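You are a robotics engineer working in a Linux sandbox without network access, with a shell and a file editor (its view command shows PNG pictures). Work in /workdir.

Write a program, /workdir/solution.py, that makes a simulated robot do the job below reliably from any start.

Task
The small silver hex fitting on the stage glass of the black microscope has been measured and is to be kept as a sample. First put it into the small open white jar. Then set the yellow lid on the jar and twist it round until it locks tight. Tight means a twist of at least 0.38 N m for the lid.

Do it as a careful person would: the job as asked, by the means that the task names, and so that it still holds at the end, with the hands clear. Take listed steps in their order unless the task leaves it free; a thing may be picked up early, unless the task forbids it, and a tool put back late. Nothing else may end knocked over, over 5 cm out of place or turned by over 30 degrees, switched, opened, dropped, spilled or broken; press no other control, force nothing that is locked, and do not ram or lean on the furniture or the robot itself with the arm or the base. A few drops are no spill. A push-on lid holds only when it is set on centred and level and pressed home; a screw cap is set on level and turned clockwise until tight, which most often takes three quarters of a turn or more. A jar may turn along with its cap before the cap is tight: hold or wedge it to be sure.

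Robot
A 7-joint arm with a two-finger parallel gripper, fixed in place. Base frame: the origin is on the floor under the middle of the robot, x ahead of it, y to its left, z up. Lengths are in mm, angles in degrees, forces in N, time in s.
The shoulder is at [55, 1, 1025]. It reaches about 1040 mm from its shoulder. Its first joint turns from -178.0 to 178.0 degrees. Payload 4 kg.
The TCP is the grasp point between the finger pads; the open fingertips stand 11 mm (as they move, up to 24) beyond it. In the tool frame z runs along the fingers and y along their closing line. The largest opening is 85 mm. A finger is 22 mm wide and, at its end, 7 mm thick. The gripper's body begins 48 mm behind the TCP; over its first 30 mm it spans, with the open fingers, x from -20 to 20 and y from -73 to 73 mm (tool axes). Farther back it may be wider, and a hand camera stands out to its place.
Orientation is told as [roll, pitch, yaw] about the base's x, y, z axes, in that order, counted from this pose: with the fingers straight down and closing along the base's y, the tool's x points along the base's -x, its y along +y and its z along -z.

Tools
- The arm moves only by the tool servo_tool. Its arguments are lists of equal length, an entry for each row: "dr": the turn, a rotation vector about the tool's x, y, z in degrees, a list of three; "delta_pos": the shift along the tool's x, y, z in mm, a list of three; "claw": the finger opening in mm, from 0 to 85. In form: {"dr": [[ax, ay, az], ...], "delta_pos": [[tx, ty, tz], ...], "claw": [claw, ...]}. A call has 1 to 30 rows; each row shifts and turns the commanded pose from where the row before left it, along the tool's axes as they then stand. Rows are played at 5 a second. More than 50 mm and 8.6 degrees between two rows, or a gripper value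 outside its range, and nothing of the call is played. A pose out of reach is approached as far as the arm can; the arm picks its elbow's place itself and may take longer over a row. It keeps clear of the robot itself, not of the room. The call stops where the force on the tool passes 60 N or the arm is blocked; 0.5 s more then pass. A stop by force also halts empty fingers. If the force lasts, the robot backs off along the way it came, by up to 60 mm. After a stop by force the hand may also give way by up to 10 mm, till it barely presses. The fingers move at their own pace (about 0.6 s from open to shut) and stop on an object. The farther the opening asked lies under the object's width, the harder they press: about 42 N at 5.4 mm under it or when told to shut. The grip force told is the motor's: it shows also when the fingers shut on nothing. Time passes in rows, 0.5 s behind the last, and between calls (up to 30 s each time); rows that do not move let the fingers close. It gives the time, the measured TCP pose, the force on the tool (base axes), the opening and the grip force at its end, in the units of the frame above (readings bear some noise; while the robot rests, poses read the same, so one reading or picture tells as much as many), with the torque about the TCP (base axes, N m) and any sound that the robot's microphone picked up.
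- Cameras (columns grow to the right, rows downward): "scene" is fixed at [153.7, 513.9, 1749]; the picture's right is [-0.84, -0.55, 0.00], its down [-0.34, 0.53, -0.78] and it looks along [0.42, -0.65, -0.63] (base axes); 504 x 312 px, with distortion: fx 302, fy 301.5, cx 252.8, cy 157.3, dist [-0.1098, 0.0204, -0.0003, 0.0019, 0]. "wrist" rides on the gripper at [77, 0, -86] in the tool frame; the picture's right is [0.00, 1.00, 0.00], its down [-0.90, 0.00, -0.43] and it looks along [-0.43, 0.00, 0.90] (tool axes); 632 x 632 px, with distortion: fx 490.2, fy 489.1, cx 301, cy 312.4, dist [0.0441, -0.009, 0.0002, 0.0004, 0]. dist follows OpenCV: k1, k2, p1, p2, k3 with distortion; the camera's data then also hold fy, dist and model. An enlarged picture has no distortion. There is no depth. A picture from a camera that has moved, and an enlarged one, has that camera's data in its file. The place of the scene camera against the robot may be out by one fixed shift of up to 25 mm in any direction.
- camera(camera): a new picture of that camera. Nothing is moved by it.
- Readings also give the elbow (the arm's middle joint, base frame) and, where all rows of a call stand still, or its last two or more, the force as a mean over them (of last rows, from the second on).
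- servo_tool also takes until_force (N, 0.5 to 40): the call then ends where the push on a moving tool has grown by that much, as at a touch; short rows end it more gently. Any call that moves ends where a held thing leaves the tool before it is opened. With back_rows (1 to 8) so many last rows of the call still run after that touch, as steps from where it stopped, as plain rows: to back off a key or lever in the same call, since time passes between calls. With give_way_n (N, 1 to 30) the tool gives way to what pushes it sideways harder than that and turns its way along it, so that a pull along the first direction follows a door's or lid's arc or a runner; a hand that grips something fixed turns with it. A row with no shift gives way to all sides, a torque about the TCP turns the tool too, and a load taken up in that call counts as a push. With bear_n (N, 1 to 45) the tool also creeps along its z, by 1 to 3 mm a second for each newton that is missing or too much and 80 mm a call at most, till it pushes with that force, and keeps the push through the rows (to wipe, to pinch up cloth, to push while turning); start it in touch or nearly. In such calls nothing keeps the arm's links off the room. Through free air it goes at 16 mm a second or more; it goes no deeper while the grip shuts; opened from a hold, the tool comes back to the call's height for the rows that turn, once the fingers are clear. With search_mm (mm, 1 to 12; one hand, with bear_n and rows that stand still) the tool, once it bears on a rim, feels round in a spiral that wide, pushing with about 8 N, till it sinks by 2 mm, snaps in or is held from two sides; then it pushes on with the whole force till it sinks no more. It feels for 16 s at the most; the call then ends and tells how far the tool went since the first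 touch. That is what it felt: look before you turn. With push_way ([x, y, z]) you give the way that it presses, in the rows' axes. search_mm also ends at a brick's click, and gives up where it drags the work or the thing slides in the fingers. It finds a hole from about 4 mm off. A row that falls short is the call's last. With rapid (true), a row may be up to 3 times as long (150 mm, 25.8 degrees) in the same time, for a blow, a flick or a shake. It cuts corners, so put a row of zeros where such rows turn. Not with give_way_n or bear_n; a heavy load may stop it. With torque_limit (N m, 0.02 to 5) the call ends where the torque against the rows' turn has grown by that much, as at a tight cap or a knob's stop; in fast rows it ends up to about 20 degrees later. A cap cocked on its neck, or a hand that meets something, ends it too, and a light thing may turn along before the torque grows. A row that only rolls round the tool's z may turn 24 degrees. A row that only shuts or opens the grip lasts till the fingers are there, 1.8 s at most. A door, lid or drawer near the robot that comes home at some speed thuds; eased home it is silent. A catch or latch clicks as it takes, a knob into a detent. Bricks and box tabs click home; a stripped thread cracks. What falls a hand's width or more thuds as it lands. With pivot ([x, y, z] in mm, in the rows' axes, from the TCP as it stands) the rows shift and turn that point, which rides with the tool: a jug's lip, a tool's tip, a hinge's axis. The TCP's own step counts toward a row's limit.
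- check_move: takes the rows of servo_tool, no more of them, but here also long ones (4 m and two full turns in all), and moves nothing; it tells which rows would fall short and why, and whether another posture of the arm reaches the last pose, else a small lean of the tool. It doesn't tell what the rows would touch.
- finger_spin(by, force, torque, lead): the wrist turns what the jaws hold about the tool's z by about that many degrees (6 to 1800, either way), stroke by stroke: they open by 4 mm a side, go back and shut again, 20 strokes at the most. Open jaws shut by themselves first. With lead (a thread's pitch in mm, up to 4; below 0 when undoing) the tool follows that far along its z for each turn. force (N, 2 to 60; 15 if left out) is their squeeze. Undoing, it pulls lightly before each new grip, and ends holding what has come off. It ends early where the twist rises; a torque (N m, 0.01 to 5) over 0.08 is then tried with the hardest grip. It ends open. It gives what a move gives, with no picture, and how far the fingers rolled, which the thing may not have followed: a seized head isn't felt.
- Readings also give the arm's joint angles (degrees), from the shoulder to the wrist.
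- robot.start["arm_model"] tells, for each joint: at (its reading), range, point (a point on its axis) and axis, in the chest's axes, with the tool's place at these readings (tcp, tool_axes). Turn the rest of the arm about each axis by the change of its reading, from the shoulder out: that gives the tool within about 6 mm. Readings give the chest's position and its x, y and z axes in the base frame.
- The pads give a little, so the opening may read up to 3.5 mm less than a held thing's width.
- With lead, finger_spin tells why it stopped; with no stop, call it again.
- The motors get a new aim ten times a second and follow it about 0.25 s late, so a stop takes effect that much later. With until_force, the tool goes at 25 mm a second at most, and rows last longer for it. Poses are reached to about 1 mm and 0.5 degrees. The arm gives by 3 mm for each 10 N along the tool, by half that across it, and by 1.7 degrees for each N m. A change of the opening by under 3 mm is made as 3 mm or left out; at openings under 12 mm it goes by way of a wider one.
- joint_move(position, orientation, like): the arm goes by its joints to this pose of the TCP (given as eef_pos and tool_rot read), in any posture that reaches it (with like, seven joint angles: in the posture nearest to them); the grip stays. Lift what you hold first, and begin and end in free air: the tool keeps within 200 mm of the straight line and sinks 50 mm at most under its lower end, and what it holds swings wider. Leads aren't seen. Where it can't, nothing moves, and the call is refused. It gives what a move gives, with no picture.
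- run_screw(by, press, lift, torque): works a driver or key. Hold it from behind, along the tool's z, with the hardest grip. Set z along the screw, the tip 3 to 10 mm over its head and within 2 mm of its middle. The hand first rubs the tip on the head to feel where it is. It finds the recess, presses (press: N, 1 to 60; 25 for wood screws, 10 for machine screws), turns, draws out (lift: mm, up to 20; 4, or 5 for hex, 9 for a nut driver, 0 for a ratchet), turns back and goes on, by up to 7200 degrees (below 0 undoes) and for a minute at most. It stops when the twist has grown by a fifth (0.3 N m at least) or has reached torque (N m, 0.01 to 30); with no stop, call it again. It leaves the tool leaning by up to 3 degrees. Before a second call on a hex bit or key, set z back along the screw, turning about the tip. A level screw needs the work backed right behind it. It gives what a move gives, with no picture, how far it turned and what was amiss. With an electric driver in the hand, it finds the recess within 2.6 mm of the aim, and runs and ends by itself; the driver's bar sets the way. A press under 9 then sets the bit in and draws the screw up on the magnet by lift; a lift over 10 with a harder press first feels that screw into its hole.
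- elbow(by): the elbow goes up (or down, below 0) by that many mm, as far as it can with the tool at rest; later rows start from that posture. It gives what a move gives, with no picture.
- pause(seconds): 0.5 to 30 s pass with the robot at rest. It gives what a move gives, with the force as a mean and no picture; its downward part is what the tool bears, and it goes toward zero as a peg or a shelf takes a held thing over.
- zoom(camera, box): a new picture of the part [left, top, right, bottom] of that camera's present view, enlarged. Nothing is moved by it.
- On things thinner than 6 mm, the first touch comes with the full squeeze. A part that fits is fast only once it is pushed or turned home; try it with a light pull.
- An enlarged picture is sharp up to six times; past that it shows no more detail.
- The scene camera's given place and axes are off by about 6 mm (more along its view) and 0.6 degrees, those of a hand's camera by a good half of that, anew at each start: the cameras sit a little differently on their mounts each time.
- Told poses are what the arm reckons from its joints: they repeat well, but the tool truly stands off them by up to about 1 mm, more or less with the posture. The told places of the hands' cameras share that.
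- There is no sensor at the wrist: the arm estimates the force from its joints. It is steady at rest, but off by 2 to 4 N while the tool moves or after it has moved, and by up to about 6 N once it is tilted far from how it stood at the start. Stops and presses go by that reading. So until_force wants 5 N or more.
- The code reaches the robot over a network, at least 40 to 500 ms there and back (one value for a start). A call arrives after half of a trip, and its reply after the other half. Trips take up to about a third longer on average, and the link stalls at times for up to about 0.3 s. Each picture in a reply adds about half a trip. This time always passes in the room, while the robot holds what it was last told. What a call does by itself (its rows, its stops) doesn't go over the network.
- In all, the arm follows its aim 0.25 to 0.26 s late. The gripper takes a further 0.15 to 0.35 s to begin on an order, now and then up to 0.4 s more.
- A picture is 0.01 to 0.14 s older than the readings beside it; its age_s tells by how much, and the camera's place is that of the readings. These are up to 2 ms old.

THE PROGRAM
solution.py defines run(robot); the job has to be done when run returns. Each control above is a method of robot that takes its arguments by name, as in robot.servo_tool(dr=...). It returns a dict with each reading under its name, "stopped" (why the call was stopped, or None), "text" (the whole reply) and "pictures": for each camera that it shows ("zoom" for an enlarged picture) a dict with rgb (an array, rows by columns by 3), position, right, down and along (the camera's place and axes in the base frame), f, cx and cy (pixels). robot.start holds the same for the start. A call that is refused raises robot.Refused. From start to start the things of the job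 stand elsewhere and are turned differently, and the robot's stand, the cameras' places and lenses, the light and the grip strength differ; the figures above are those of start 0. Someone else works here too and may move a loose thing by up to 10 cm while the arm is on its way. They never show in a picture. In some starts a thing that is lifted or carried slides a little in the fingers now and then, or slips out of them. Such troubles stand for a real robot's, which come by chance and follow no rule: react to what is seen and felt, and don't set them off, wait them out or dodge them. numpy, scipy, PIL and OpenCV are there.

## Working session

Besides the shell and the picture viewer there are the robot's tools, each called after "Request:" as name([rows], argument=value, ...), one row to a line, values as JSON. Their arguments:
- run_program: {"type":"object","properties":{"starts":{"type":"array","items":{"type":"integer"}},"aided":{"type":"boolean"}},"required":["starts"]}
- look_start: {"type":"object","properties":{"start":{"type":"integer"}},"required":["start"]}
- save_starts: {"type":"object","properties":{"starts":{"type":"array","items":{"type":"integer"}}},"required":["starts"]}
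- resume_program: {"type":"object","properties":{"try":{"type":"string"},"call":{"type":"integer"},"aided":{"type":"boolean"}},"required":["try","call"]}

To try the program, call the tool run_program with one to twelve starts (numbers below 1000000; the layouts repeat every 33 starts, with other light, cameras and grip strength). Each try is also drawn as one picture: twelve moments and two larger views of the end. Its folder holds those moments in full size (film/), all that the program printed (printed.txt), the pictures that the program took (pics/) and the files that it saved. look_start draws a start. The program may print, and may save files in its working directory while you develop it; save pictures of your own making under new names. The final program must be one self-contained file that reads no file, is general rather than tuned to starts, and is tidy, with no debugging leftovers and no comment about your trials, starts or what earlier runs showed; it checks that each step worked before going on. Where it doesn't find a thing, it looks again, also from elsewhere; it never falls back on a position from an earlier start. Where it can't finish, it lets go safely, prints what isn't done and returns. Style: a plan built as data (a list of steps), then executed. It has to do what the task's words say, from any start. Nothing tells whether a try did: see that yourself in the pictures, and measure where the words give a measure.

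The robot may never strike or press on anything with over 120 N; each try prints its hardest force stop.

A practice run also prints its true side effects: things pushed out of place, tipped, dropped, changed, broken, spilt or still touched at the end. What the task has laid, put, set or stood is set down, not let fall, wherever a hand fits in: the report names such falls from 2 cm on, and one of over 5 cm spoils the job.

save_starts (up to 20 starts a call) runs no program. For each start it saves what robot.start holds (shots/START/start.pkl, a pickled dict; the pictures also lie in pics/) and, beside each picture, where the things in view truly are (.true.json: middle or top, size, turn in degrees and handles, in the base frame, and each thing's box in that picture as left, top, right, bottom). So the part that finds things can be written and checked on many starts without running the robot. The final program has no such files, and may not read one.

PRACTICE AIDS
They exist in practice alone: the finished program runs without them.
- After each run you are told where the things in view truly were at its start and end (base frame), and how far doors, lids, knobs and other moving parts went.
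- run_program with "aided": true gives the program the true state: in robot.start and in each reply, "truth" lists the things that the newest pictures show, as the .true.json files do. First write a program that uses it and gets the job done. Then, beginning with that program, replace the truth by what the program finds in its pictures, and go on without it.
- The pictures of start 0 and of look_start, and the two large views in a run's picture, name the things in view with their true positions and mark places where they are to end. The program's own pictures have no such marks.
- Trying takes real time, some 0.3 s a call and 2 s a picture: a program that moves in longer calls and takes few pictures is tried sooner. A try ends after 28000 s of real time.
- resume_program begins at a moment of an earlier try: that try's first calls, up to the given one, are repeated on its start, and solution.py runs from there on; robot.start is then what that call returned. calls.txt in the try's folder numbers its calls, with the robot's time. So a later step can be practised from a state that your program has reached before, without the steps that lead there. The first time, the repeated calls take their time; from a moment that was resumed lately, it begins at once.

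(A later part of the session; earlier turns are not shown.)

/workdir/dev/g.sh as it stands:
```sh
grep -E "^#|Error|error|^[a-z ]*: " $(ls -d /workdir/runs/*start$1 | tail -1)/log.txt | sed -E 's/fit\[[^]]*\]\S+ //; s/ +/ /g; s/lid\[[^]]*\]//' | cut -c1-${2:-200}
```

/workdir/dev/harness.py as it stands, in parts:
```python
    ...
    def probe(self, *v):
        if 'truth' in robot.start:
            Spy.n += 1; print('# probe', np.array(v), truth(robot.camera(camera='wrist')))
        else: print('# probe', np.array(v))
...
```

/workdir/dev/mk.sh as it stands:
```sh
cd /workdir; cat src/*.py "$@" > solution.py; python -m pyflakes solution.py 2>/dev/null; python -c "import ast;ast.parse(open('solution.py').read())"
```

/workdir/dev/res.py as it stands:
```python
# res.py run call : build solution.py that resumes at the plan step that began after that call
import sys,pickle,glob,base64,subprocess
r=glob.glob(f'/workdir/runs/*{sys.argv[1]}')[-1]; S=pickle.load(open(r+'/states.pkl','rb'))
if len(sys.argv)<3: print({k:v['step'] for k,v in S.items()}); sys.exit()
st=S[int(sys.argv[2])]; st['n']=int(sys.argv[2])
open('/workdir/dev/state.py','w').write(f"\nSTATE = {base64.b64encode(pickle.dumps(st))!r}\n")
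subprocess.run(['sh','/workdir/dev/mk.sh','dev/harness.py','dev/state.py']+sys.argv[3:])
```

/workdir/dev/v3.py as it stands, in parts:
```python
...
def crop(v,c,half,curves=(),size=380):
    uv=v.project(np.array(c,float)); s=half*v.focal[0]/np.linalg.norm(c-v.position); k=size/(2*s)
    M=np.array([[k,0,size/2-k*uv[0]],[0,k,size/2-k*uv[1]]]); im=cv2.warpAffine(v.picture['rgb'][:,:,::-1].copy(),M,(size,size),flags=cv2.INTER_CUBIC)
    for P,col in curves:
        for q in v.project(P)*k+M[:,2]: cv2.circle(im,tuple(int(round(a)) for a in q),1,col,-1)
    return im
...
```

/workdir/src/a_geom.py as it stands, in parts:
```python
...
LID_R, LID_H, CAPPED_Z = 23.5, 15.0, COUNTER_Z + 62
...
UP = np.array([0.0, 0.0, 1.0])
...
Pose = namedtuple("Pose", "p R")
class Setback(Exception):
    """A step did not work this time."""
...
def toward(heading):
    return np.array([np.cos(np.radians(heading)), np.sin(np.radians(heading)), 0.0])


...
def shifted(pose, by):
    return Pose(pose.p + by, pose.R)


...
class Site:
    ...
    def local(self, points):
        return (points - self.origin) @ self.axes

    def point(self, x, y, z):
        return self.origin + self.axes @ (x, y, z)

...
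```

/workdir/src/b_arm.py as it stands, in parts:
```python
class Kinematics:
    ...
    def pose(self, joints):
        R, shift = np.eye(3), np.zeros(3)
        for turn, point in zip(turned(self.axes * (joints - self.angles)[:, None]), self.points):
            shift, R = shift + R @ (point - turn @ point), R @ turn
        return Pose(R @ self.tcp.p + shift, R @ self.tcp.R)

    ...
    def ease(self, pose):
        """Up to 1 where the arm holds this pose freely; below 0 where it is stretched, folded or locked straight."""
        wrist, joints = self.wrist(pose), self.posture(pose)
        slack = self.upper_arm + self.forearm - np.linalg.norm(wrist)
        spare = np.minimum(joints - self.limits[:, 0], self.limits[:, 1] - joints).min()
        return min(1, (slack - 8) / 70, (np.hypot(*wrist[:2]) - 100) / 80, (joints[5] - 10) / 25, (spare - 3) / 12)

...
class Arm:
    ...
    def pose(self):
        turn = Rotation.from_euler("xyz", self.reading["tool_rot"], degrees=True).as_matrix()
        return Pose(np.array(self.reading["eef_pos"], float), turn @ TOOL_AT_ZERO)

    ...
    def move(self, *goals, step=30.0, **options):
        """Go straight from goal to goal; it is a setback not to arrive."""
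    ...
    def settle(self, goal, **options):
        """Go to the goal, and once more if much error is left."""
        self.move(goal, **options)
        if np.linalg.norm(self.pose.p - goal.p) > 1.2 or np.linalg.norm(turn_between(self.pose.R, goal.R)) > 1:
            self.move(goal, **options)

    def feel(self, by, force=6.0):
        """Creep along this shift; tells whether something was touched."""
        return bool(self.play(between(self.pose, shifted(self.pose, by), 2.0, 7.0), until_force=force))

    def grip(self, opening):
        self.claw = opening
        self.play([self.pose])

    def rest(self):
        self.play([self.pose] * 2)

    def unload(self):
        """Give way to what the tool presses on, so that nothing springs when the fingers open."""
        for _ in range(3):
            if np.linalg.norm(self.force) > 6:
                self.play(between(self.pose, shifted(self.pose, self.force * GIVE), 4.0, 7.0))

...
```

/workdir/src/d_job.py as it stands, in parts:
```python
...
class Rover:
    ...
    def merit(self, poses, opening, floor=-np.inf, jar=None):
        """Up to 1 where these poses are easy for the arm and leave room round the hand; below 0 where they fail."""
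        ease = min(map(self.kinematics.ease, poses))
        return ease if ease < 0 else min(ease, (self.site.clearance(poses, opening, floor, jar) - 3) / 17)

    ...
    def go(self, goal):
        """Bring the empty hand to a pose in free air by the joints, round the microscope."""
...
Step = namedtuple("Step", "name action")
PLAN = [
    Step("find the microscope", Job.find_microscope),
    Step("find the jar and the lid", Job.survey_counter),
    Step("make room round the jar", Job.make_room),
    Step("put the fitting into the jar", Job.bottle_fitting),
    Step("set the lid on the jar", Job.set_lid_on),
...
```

Request:
resume_program(try="runs/045_start4", call=120, aided=true)

```text
start 4: the program ran to its end; ended at 333 s after 45 calls; force stops 0; side effects: none; picture: runs/049_start4/film.png
truly, at the start (base frame, mm): hex fitting middle [743.0, -209.0, 1155.0], turned -68.0 degrees; yellow-lidded specimen jar middle [738.0, 131.0, 943.0], turned -35.0 degrees; measuring microscope lamp dial middle [591.0, -140.0, 978.0], turned to 180.0 degrees (shut 0.0, open 180.0); lid middle [550.0, 256.0, 921.0], turned -90.0 degrees
truly, at the end (base frame, mm): yellow-lidded specimen jar middle [660.0, -43.0, 943.0], turned -106.0 degrees
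truly, parts that move: measuring microscope lamp dial turns from 0 (shut) to 180 (open) degrees: 180 at the start, 180 to 180 on the way, 180 at the end; third counter unit shallow drawer slides from 0 (shut) to 394 (open) mm: 0 at the start, 0 to 0 on the way, 0 at the end; measuring microscope cross slide slides from -20 (shut) to 20 (open) mm: 0 at the start, 0 to 0 on the way, 0 at the end; measuring microscope stage slides from -20 (shut) to 20 (open) mm: 0 at the start, 0 to 0 on the way, 0 at the end; measuring microscope front feed screw turns from -3600 (shut) to 3600 (open) degrees: 0 at the start, 0 to 0 on the way, 0 at the end; measuring microscope head slides from 0 (shut) to 40 (open) mm: 10 at the start, 10 to 10 on the way, 10 at the end; third counter unit medium drawer slides from 0 (shut) to 394 (open) mm: 0 at the start, 0 to 0 on the way, 0 at the end
```

```bash
cd /workdir; sh dev/g.sh 4 | head -24; ls runs/049_start4
```

```text
# support [0.002, 0.002, 1.0] 23.5 [-1.2 2.1 1.8]
# support [0.002, 0.172, 0.985] 23.8 [-0.5 0.7 0.3]
# support [0.0, 0.344, 0.939] 23.3 [ 1.3 -0.5 1. ]
# support [-0.002, 0.497, 0.868] 22.6 [-0.1 -0.4 -1.2]
# support [0.002, 0.641, 0.767] 21.0 [ 0.3 -0.9 -0.1]
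# support [0.002, 0.765, 0.644] 19.4 [ 0.7 -1.8 -0.5]
# support [0.0, 0.842, 0.54] 18.6 [ 0.9 -1.7 -1.8]
# px/mm 2.3243054855361134 (313, 504, 3) [230.1 156.5]
# px/mm 2.3241444738155974 (313, 504, 3) [232. 156.4]
# px/mm 2.3235752932546974 (313, 504, 3) [229.3 156.2]
calls.txt
film
film.png
h0.png
h1.png
h2.png
log.txt
pics
pics.pkl
printed.txt
solution.py
states.pkl
```

```bash
cd /workdir/runs/049_start4; python -c "
from PIL import Image
m=Image.new('RGB',(1500,470))
for k in range(3): m.paste(Image.open(f'h{k}.png').crop((130,60,340,256)).resize((500,467),Image.LANCZOS),(500*k,0))
m.save('/workdir/pics/m.png')"
```

```text
(no output)
```

View /workdir/pics/m.png

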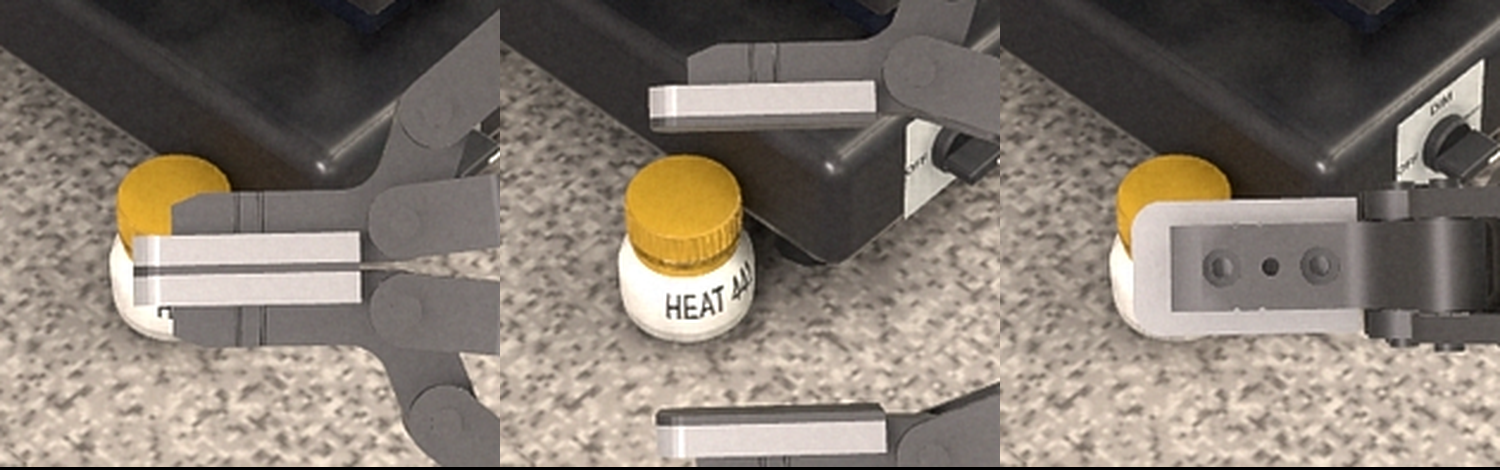

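```bash
cd /workdir; cat > dev/x5.py <<'EOF'

ALPHA, SLOPE, PHI, DOWN, WALL, ALONG = 60, 30, 58, 45, 28, 10
def experiment(j):
    arm, axes, site = j.arm, j.site.axes, j.site
    arm.claw = 0
    out, ahead = toward(site.yaw + 90 - ALPHA), toward(site.yaw - ALPHA)
    s, c = np.sin(np.radians(SLOPE)), np.cos(np.radians(SLOPE))
    n, slope = out * s + UP * c, out * c - UP * s
    z = ahead * np.cos(np.radians(PHI)) - n * np.sin(np.radians(PHI))
    R = np.column_stack([-slope, np.cross(z, -slope), z]); c = np.array([0, -4.3 * np.sign(R[:, 1] @ n), 23.6])
    x, y, _ = site.local(j.jar); jar = site.point(x, y - 2, CAPPED_Z)
    spot = jar + LID_R * out
    touch = Pose(spot - R @ c, R); off = shifted(touch, n * 20 - z * 30)
    print('# merit', j.merit([touch, off], 0), j.kinematics.ease(touch), 'z', z @ axes, 'jar', jar, site.local(jar), 'yaw', site.yaw)
    j.go(off); arm.grip(0)
    arm.settle(shifted(touch, n * 6), until_force=8); arm.rest()
    rec = []
    for k in range(4):
        arm.move(shifted(touch, n * (7 - 2 * (k % 2)))); rec.append(np.r_[arm.force, arm.torque])
    tare, ttare = np.split(np.mean(rec, 0), 2)
    def rows(shift, count, down, **kw):
        opts = dict(bear_n=down, push_way=(arm.pose.R.T @ -UP).tolist()) if down else {}
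        arm.reading = j.robot.servo_tool(dr=[[0, 0, 0]] * count, delta_pos=[(arm.pose.R.T @ axes @ shift / count).tolist()] * count, claw=[0] * count, **opts, **kw)
        P = arm.pose.p + arm.pose.R @ c; F = arm.force - tare
        M = (arm.torque - ttare) * 1000; Q = arm.pose.p + np.cross(F, M) / (F @ F); Q = Q + F * (CAPPED_Z - Q[2]) / F[2]
        print('# F', F @ axes, 'P', (P - jar) @ axes, 'Q', ((Q - jar) @ axes)[:2], 'tq', round(np.cross(P - jar, F)[2] / 1000, 2), 'wr', round((M[2] + np.cross(arm.pose.p - jar, F)[2]) / 1000, 2), shift[:2]); j.probe()
        if arm.reading['stopped']: raise Setback(arm.reading['stopped'])
        return F @ axes
    arm.feel(-n * 14); print('# touch', (arm.pose.p + arm.pose.R @ c - spot) @ n)
    F = rows(np.array([-2, -6, -6.]), 3, 0)
    total = np.array([-2, -6, 0.])
    try:
        for share in (0.5, 0.75, 0.9, 1, 1, 1.05):
            step = np.array([(F[0] - ALONG * share) * 0.8, (F[1] - WALL * share) * 0.9, 0]); total += step
            F = rows(step, 3, min(DOWN * share + 3, 45))
        rows(-total * 0.8, 3, 8)
    except Setback as e: print('#', e)
    arm.unload(); arm.move(shifted(arm.pose, n * 15)); j.probe()
    arm.claw = 66
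PLAN[:] = PLAN[:[p.name for p in PLAN].index("twist the lid tight")] + [Step("twist the lid tight", experiment)]
ATTEMPTS = 1
EOF
cat > dev/g.sh <<'EOF'
grep -E "^#|Error|error:|^[a-z ]*: " $(ls -d /workdir/runs/*start$1 | tail -1)/log.txt | sed -E 's/fit\[[^]]*\]\S+ //; s/ +/ /g; s/\[ /[/g; s/lid\[[^]]*\]\S+//' | awk '/^# probe \[\]/{sub(/# probe \[\]/,""); printf " |%s", $0; next} {printf "\n%s", $0} END{print ""}' | cut -c1-${2:-200}
EOF
python dev/res.py 045_start4 120 dev/x5.py
```

```text
(no output)
```

Request:
resume_program(try="runs/045_start4", call=120, aided=true)

```text
start 4: the program ran to its end; ended at 253 s after 2 calls; force stops 0; side effects: none; picture: runs/050_start4/film.png
truly, at the start (base frame, mm): hex fitting middle [743.0, -209.0, 1155.0], turned -68.0 degrees; yellow-lidded specimen jar middle [738.0, 131.0, 943.0], turned -35.0 degrees; measuring microscope lamp dial middle [591.0, -140.0, 978.0], turned to 180.0 degrees (shut 0.0, open 180.0); lid middle [550.0, 256.0, 921.0], turned -90.0 degrees
truly, at the end (base frame, mm): yellow-lidded specimen jar middle [660.0, -43.0, 943.0], turned -106.0 degrees; lid middle [660.0, -43.0, 968.0], turned -133.0 degrees; measuring microscope lamp dial middle [591.0, -140.0, 978.0], turned to 180.0 degrees (shut 0.0, open 180.0); third counter unit shallow drawer middle [680.0, 105.0, 766.0], slid to 0.0 (shut 0.0, open 394.0); measuring microscope cross slide middle [739.0, -250.0, 1062.0], slid to 0.0 (shut -20.0, open 20.0); measuring microscope stage middle [740.0, -251.0, 1114.0], slid to 0.0 (shut -20.0, open 20.0); instrument case middle [900.0, 176.0, 944.0], turned -90.0 degrees; measuring microscope front feed screw middle [574.0, -313.0, 1062.0], turned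 to 0.0 degrees (shut -3600.0, open 3600.0); instrument case middle [850.0, 376.0, 927.0], turned -93.0 degrees; micrometer case middle [650.0, 456.0, 926.0], turned -90.0 degrees; outside micrometer middle [650.0, 451.0, 935.0], turned -90.0 degrees
truly, parts that move: measuring microscope lamp dial turns from 0 (shut) to 180 (open) degrees: 180 at the start, 180 to 180 on the way, 180 at the end; third counter unit shallow drawer slides from 0 (shut) to 394 (open) mm: 0 at the start, 0 to 0 on the way, 0 at the end; measuring microscope cross slide slides from -20 (shut) to 20 (open) mm: 0 at the start, 0 to 0 on the way, 0 at the end; measuring microscope stage slides from -20 (shut) to 20 (open) mm: 0 at the start, 0 to 0 on the way, 0 at the end; measuring microscope front feed screw turns from -3600 (shut) to 3600 (open) degrees: 0 at the start, 0 to 0 on the way, 0 at the end
```

```bash
cd /workdir; sh dev/g.sh 4
```

```text
# merit -0.6162901780454852 0.22930224241387284 z [-0.1 -0.7 -0.7] jar [659.5 -43.8 976. ] [-78.5 207.5 976. ] yaw 0.0
twist the lid tight: there is no clear way for the arm
```

```bash
cd /workdir; ls; ls dev src; wc -l src/*.py dev/*.py; cat src/a_geom.py
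```

```text
dev
pics
runs
shots
solution.py
src
start0
tab.py
dev:
base.py
e1.py
e10.py
e11.py
e12.py
e13.py
e14.py
e15.py
e16.py
e17.py
e18.py
e2.py
e3.py
e4.py
e5.py
e6.py
e7.py
e8.py
e9.py
g.sh
harness.py
l.sh
lay.py
lg.sh
lib.py
lp.py
lp2.py
lp3.py
m1.py
m2.py
m3.py
m4.py
m5.py
m6.py
m7.py
mk.sh
mos.py
pv.py
res.py
sites.pkl
src_v1
state.py
t1.py
v1.py
v2.py
v3.py
v4.py
x1.py
x2.py
x3.py
x4.py
x5.py
x6.py

src:
a_geom.py
b_arm.py
c_view.py
d_job.py
   202 src/a_geom.py
   136 src/b_arm.py
   295 src/c_view.py
   542 src/d_job.py
    96 dev/base.py
    14 dev/e1.py
    22 dev/e10.py
    19 dev/e11.py
     8 dev/e12.py
    12 dev/e13.py
    21 dev/e14.py
    27 dev/e15.py
    27 dev/e16.py
    16 dev/e17.py
    25 dev/e18.py
    13 dev/e2.py
    17 dev/e3.py
    30 dev/e4.py
    14 dev/e5.py
    10 dev/e6.py
     8 dev/e7.py
    19 dev/e8.py
    28 dev/e9.py
    88 dev/harness.py
    11 dev/lay.py
    14 dev/lib.py
    29 dev/lp.py
    25 dev/lp2.py
    19 dev/lp3.py
    24 dev/m1.py
    20 dev/m2.py
    12 dev/m3.py
    16 dev/m4.py
    16 dev/m5.py
    29 dev/m6.py
    19 dev/m7.py
    14 dev/mos.py
     9 dev/pv.py
     7 dev/res.py
     2 dev/state.py
    28 dev/t1.py
     9 dev/v1.py
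    11 dev/v2.py
    19 dev/v3.py
    12 dev/v4.py
    21 dev/x1.py
    25 dev/x2.py
    18 dev/x3.py
    36 dev/x4.py
    41 dev/x5.py
    29 dev/x6.py
  2204 total
"""Put the hex fitting from the microscope's stage glass into the jar and screw the yellow lid on tight.

Lengths are in mm, angles in degrees and forces in N. Everything is found with the cameras. One hand cannot
hold the jar and turn the lid, so for the last twist the jar is wedged between the counter and the side of
the microscope's base, and afterwards it is put back where it stood.
"""
import functools
import itertools
from collections import namedtuple

import cv2
import numpy as np
from scipy.ndimage import map_coordinates
from scipy.optimize import least_squares
from scipy.spatial.transform import Rotation

# The workplace and the things, heights above the floor.
COUNTER_Z = 914.0
CLUTTER_Z = COUNTER_Z + 65        # nothing loose on the counter is taller
GLASS_Z, GLASS_HALF = 1140.0, 75.0
BASE_SIDE = 178.0                 # from the lens axis to the side of the microscope's base
COUNTER_EDGE = -264.0             # from the lens axis to the counter's front edge
JAR_R, NECK_R, MOUTH_R, RIM_Z = 28.0, 21.0, 18.0, COUNTER_Z + 58
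LID_R, LID_H, CAPPED_Z = 23.5, 15.0, COUNTER_Z + 62
HEX_R, HEX_H, STUB_R, BORE_R, FITTING_H = 15.0, 11.0, 10.0, 4.7, 30.0
COUNTER_SPOTS = [(-110, 400), (-110, 620), (-140, 260), (90, 420), (-140, 820)]     # in the microscope's frame

# The hand.
CAMERA, CAMERA_AIM = np.array([77.0, 0.0, -86.0]), np.array([-0.43, 0.0, 0.90])
GIVE = 0.4                        # about how far the arm gives, mm for each N

# How things are handled.
GRIP_ON_STUB = 28.0               # above the fitting's foot
SINK = 9.0                        # the fitting's foot is at least this deep in the jar's mouth when the fingers open
LID_GRIP_Z, CAP_GRIP_Z = COUNTER_Z + 22, COUNTER_Z + 69
SIDE_GRIP_Z, SIDE_TILT, SIDE_SKEW, LIFT = COUNTER_Z + 56.5, 70.0, 30.0, 18.0
THREAD, THREAD_PUSH = 400.0, 14.0             # a turn and a push that run the lid down its thread
EDGE_SIDE = 48.0                  # where the fingers bear on the lid's edge, from straight opposite the base
EDGE_FORCE = 54.0                 # all the force on the hand while it twists the wedged jar's lid
TIGHT = 0.38                      # N m
ATTEMPTS = 6

# The microscope and its surroundings in its own frame: x toward the wall, y to the left.
BOXES = np.array([
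    (-118, 118, -210, 210, 1080, 1140),       # stage
    (-135, 135, -135, 135, 1005, 1080),       # cross slide
    (-140, 295, -178, 178, 914, 1012),        # base
    (-228, -118, -112, -12, 1012, 1112),      # feed screw
    (-172, -137, 88, 134, 952, 1004),         # lamp dial
    (35, 155, -48, 48, 1310, 1900),           # head
    (148, 285, -75, 75, 1005, 1900),          # column
    (-150, 330, -900, -215, 914, 1200),       # readout
    (60, 330, -900, -150, 1200, 1900),        # monitor
    (300, 900, -2000, 2000, 0, 3000),         # wall
], float)
POSTS = [(42.0, 1260.0, 1293.0), (35.0, 1290.0, 1900.0)]     # ring light and lens: radius, bottom, top

UP = np.array([0.0, 0.0, 1.0])
TOOL_AT_ZERO = np.diag([-1.0, 1.0, -1.0])
Pose = namedtuple("Pose", "p R")


class Setback(Exception):
    """A step did not work this time."""


def unit(v):
    return np.asarray(v, float) / np.linalg.norm(v)


def wrap(angle, period=360.0):
    return (angle + period / 2) % period - period / 2


def toward(heading):
    return np.array([np.cos(np.radians(heading)), np.sin(np.radians(heading)), 0.0])


def bearing(v):
    return float(np.degrees(np.arctan2(v[1], v[0])))


def at(p, z):
    return np.array([p[0], p[1], z], float)


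def at_level(places, z):
    flat = places.reshape(-1, 2)
    return np.column_stack([flat, np.full(len(flat), z)])


def apart(p, q):
    return float(np.hypot(p[0] - q[0], p[1] - q[1]))


def turned(degrees):
    """The matrix of a rotation vector."""
    return Rotation.from_rotvec(degrees, degrees=True).as_matrix()


def turn_between(R0, R1):
    """The rotation vector from R0 to R1 in the axes of R0."""
    return Rotation.from_matrix(R0.T @ R1).as_rotvec(degrees=True)


def tool(heading, tilt=0.0):
    """Tool axes with the fingers raised by tilt toward the heading, closing level, the camera on top."""
    ahead, s, c = toward(heading), np.sin(np.radians(tilt)), np.cos(np.radians(tilt))
    x, z = ahead * c + UP * s, ahead * s - UP * c
    return np.column_stack([x, np.cross(z, x), z])


def heading_of(R):
    return bearing(np.cross(UP, R[:, 1]))


def shifted(pose, by):
    return Pose(pose.p + by, pose.R)


def between(a, b, step, angle):
    """Evenly spaced poses on the straight way from a (left out) to b."""
    turn = turn_between(a.R, b.R)
    n = int(max(1, np.ceil(np.linalg.norm(b.p - a.p) / step), np.ceil(np.linalg.norm(turn) / angle)))
    return [Pose(a.p + (b.p - a.p) * k / n, a.R @ turned(turn * k / n)) for k in range(1, n + 1)]


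def along(corners, step, angle):
    return [pose for a, b in zip(corners, corners[1:]) for pose in between(a, b, step, angle)]


def moved_with(hand, then, thing):
    """Where a thing is that lay so when the hand, which has held it since, was at the pose then."""
    turn = hand.R @ then.R.T
    return Pose(hand.p + turn @ (thing.p - then.p), turn @ thing.R)


def standing(hand, thing, place):
    """The pose of the hand that stands the thing in it upright at this place."""
    turn = Rotation.align_vectors([UP], [thing.R[:, 2]])[0].as_matrix()
    return Pose(place + turn @ (hand.p - thing.p), turn @ hand.R)


def circle(radius, n=48):
    a = np.linspace(0, 2 * np.pi, n, endpoint=False)
    return radius * np.column_stack([np.cos(a), np.sin(a), np.zeros(n)])


def box_edges(*spans):
    axes = [np.linspace(lo, hi, int(abs(hi - lo) / 12) + 2) for lo, hi in spans]
    return [p for p in itertools.product(*axes) if sum(v in span for v, span in zip(p, spans)) >= 2]


def finger_parts(opening):
    """Points on the edges of each finger's pad and links, in the tool frame."""
    half, tip = opening / 2, 24 - opening ** 2 / 560
    parts = [((-11, 11), (half, half + 9), (tip - 40, tip)),
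             ((-14, 14), (half + 3, half + 26), (tip - 62, tip - 36)),
             ((-18, 18), (half / 2 + 12, half / 2 + 52), (-80, tip - 62))]
    return [np.array(box_edges(*part)) * (1, side, 1) for part in parts for side in (-1, 1)]


@functools.cache
def hand_points(opening):
    """Points on the outside of the hand, its camera and the wrist, in the tool frame; with no opening, no fingers."""
    camera = [(x, y, z) for x, z in ((77, -115), (88, -109), (99, -103), (93, -93), (87, -84), (66, -95))
              for y in (-14, 0, 14)]
    housings = box_edges((-55, -32), (-20, 20), (-122, -85)) + box_edges((35, 81), (-51, 51), (-167, -140))
    wrist = [circle(38 if z > -250 else 48, 16) + z * UP for z in range(-350, -70, 25)]
    return np.vstack([camera, housings] + wrist + (finger_parts(opening) if opening else []))


class Site:
    """The microscope's frame and the room that it leaves."""

    def __init__(self, centre, yaw):
        self.origin, self.yaw, self.axes = at(centre, 0), yaw, turned(UP * yaw)

    def local(self, points):
        return (points - self.origin) @ self.axes

    def point(self, x, y, z):
        return self.origin + self.axes @ (x, y, z)

    def distance(self, points):
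        """How far each point is from the microscope."""
        p = self.local(points)
        out = np.maximum(BOXES[:, 0::2] - p[..., None, :], p[..., None, :] - BOXES[:, 1::2])
        gaps = [np.linalg.norm(np.maximum(out, 0), axis=-1).min(-1)]
        r, z = np.hypot(p[..., 0], p[..., 1]), p[..., 2]
        gaps += [np.hypot(np.maximum(r - radius, 0), z - np.clip(z, lo, hi)) for radius, lo, hi in POSTS]
        return np.min(gaps, axis=0)

    def clearance(self, poses, opening, floor=-np.inf, jar=None):
        """The least gap between the hand at these poses and the microscope, a floor or the jar."""
        hand = hand_points(opening)
        points = np.vstack([pose.p + hand @ pose.R.T for pose in poses])
        gaps = [self.distance(points), points[:, 2] - floor]
        if jar is not None:
            beside = np.hypot(*(points - jar)[:, :2].T) - JAR_R
            gaps.append(np.hypot(np.maximum(beside, 0), np.maximum(points[:, 2] - CAPPED_Z, 0)))
        return float(np.min(gaps))
```

```bash
cd /workdir; cat src/b_arm.py
```

```text
class Kinematics:
    """The arm's geometry, from the model that the robot tells."""

    def __init__(self, start):
        model, chest = start["arm_model"], np.array(start["chest position"])
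        self.angles, self.limits = np.array(model["at"]), np.array(model["range"], float)
        self.points = np.array(model["point"]) + chest
        self.axes = np.array([unit(axis) for axis in model["axis"]])
        self.tcp = Pose(np.array(model["tcp"]) + chest, np.array(model["tool_axes"]).T)
        self.shoulder = at(self.points[0], self.points[1][2])
        self.upper_arm = float(np.linalg.norm(self.points[3] - self.points[1]))
        self.forearm = float(np.linalg.norm(self.points[5] - self.points[3]))
        self.hand_length = float((self.tcp.p - self.points[5]) @ self.tcp.R[:, 2])

    def pose(self, joints):
        R, shift = np.eye(3), np.zeros(3)
        for turn, point in zip(turned(self.axes * (joints - self.angles)[:, None]), self.points):
            shift, R = shift + R @ (point - turn @ point), R @ turn
        return Pose(R @ self.tcp.p + shift, R @ self.tcp.R)

    def wrist(self, pose):
        return pose.p - self.hand_length * pose.R[:, 2] - self.shoulder

    def posture(self, pose):
        """The joint angles that reach the pose with the elbow up and the wrist bent forward."""
        wrist, upper, fore = self.wrist(pose), self.upper_arm, self.forearm
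        elbow = np.arccos(np.clip((wrist @ wrist - upper ** 2 - fore ** 2) / (2 * upper * fore), -1, 1))
        lean = np.arctan2(np.hypot(*wrist[:2]), wrist[2]) - np.arctan2(fore * np.sin(elbow), upper + fore * np.cos(elbow))
        lean, elbow = np.degrees([lean, elbow])
        hand = (turned(UP * bearing(wrist)) @ turned((0, lean + elbow, 0))).T @ pose.R
        return np.array([bearing(wrist), lean, 0, elbow, -bearing(hand[:, 2]), np.degrees(np.arccos(hand[2, 2])),
                         bearing(hand[2])])

    def reaches(self, pose):
        joints = self.posture(pose)
        return joints[3] > 15 and np.all((self.limits[:, 0] + 2 < joints) & (joints < self.limits[:, 1] - 2))

    def ease(self, pose):
        """Up to 1 where the arm holds this pose freely; below 0 where it is stretched, folded or locked straight."""
        wrist, joints = self.wrist(pose), self.posture(pose)
        slack = self.upper_arm + self.forearm - np.linalg.norm(wrist)
        spare = np.minimum(joints - self.limits[:, 0], self.limits[:, 1] - joints).min()
        return min(1, (slack - 8) / 70, (np.hypot(*wrist[:2]) - 100) / 80, (joints[5] - 10) / 25, (spare - 3) / 12)

    def path(self, start, end):
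        """The tool's poses while the joints turn evenly from one posture to another."""
        return [self.pose(joints) for joints in np.linspace(start, end, 25)]


class Arm:
    """Moves of the tool to poses in the base frame."""

    def __init__(self, robot):
        self.robot, self.reading, self.claw = robot, robot.start, 85.0
        self.kinematics = Kinematics(robot.start)

    @property
    def pose(self):
        turn = Rotation.from_euler("xyz", self.reading["tool_rot"], degrees=True).as_matrix()
        return Pose(np.array(self.reading["eef_pos"], float), turn @ TOOL_AT_ZERO)

    @property
    def joints(self):
        return np.array(self.reading["joint angles"], float)

    @property
    def force(self):
        return np.array(self.reading.get("mean force", self.reading["wrist_force"]), float)

    @property
    def torque(self):
        return np.array(self.reading["ft_torque"], float)

    @property
    def gap(self):
        return self.reading["finger_gap"]

    def rows(self, poses):
        pairs = list(zip([self.pose] + poses, poses))
        return {"dr": [turn_between(a.R, b.R).tolist() for a, b in pairs],
                "delta_pos": [(a.R.T @ (b.p - a.p)).tolist() for a, b in pairs],
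                "claw": [float(self.claw)] * len(pairs)}

    def play(self, poses, **options):
        """Play one row for each pose; tells why the arm stopped early, or None."""
        rows = self.rows(poses)
        for first in range(0, len(poses), 30):
            self.reading = self.robot.servo_tool(**{k: v[first:first + 30] for k, v in rows.items()}, **options)
            if self.reading["stopped"]:
                return self.reading["stopped"]
        return None

    def can_reach(self, goals):
        return "would fall short" not in self.robot.check_move(**self.rows(along([self.pose] + goals, 400, 60)))

    def move(self, *goals, step=30.0, **options):
        """Go straight from goal to goal; it is a setback not to arrive."""
        poses = []
        for a, b in zip((self.pose,) + goals, goals):
            poses += between(a, b, step, 7.0) + [b]
        stopped = self.play(poses[:-1], **options)
        if stopped or np.linalg.norm(self.pose.p - goals[-1].p) > 8:
            raise Setback(f"the arm did not get there ({stopped or 'out of reach'})")

    def settle(self, goal, **options):
        """Go to the goal, and once more if much error is left."""
        self.move(goal, **options)
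        if np.linalg.norm(self.pose.p - goal.p) > 1.2 or np.linalg.norm(turn_between(self.pose.R, goal.R)) > 1:
            self.move(goal, **options)

    def feel(self, by, force=6.0):
        """Creep along this shift; tells whether something was touched."""
        return bool(self.play(between(self.pose, shifted(self.pose, by), 2.0, 7.0), until_force=force))

    def grip(self, opening):
        self.claw = opening
        self.play([self.pose])

    def rest(self):
        self.play([self.pose] * 2)

    def unload(self):
        """Give way to what the tool presses on, so that nothing springs when the fingers open."""
        for _ in range(3):
            if np.linalg.norm(self.force) > 6:
                self.play(between(self.pose, shifted(self.pose, self.force * GIVE), 4.0, 7.0))

    def swing(self, pose):
        """Go by the joints to the pose."""
        angles = Rotation.from_matrix(pose.R @ TOOL_AT_ZERO).as_euler("xyz", degrees=True)
        self.reading = self.robot.joint_move(position=pose.p.tolist(), orientation=angles.tolist(),
                                             like=self.kinematics.posture(pose).tolist())
        if self.reading["stopped"]:
            raise Setback(f"the arm did not get there ({self.reading['stopped']})")
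```

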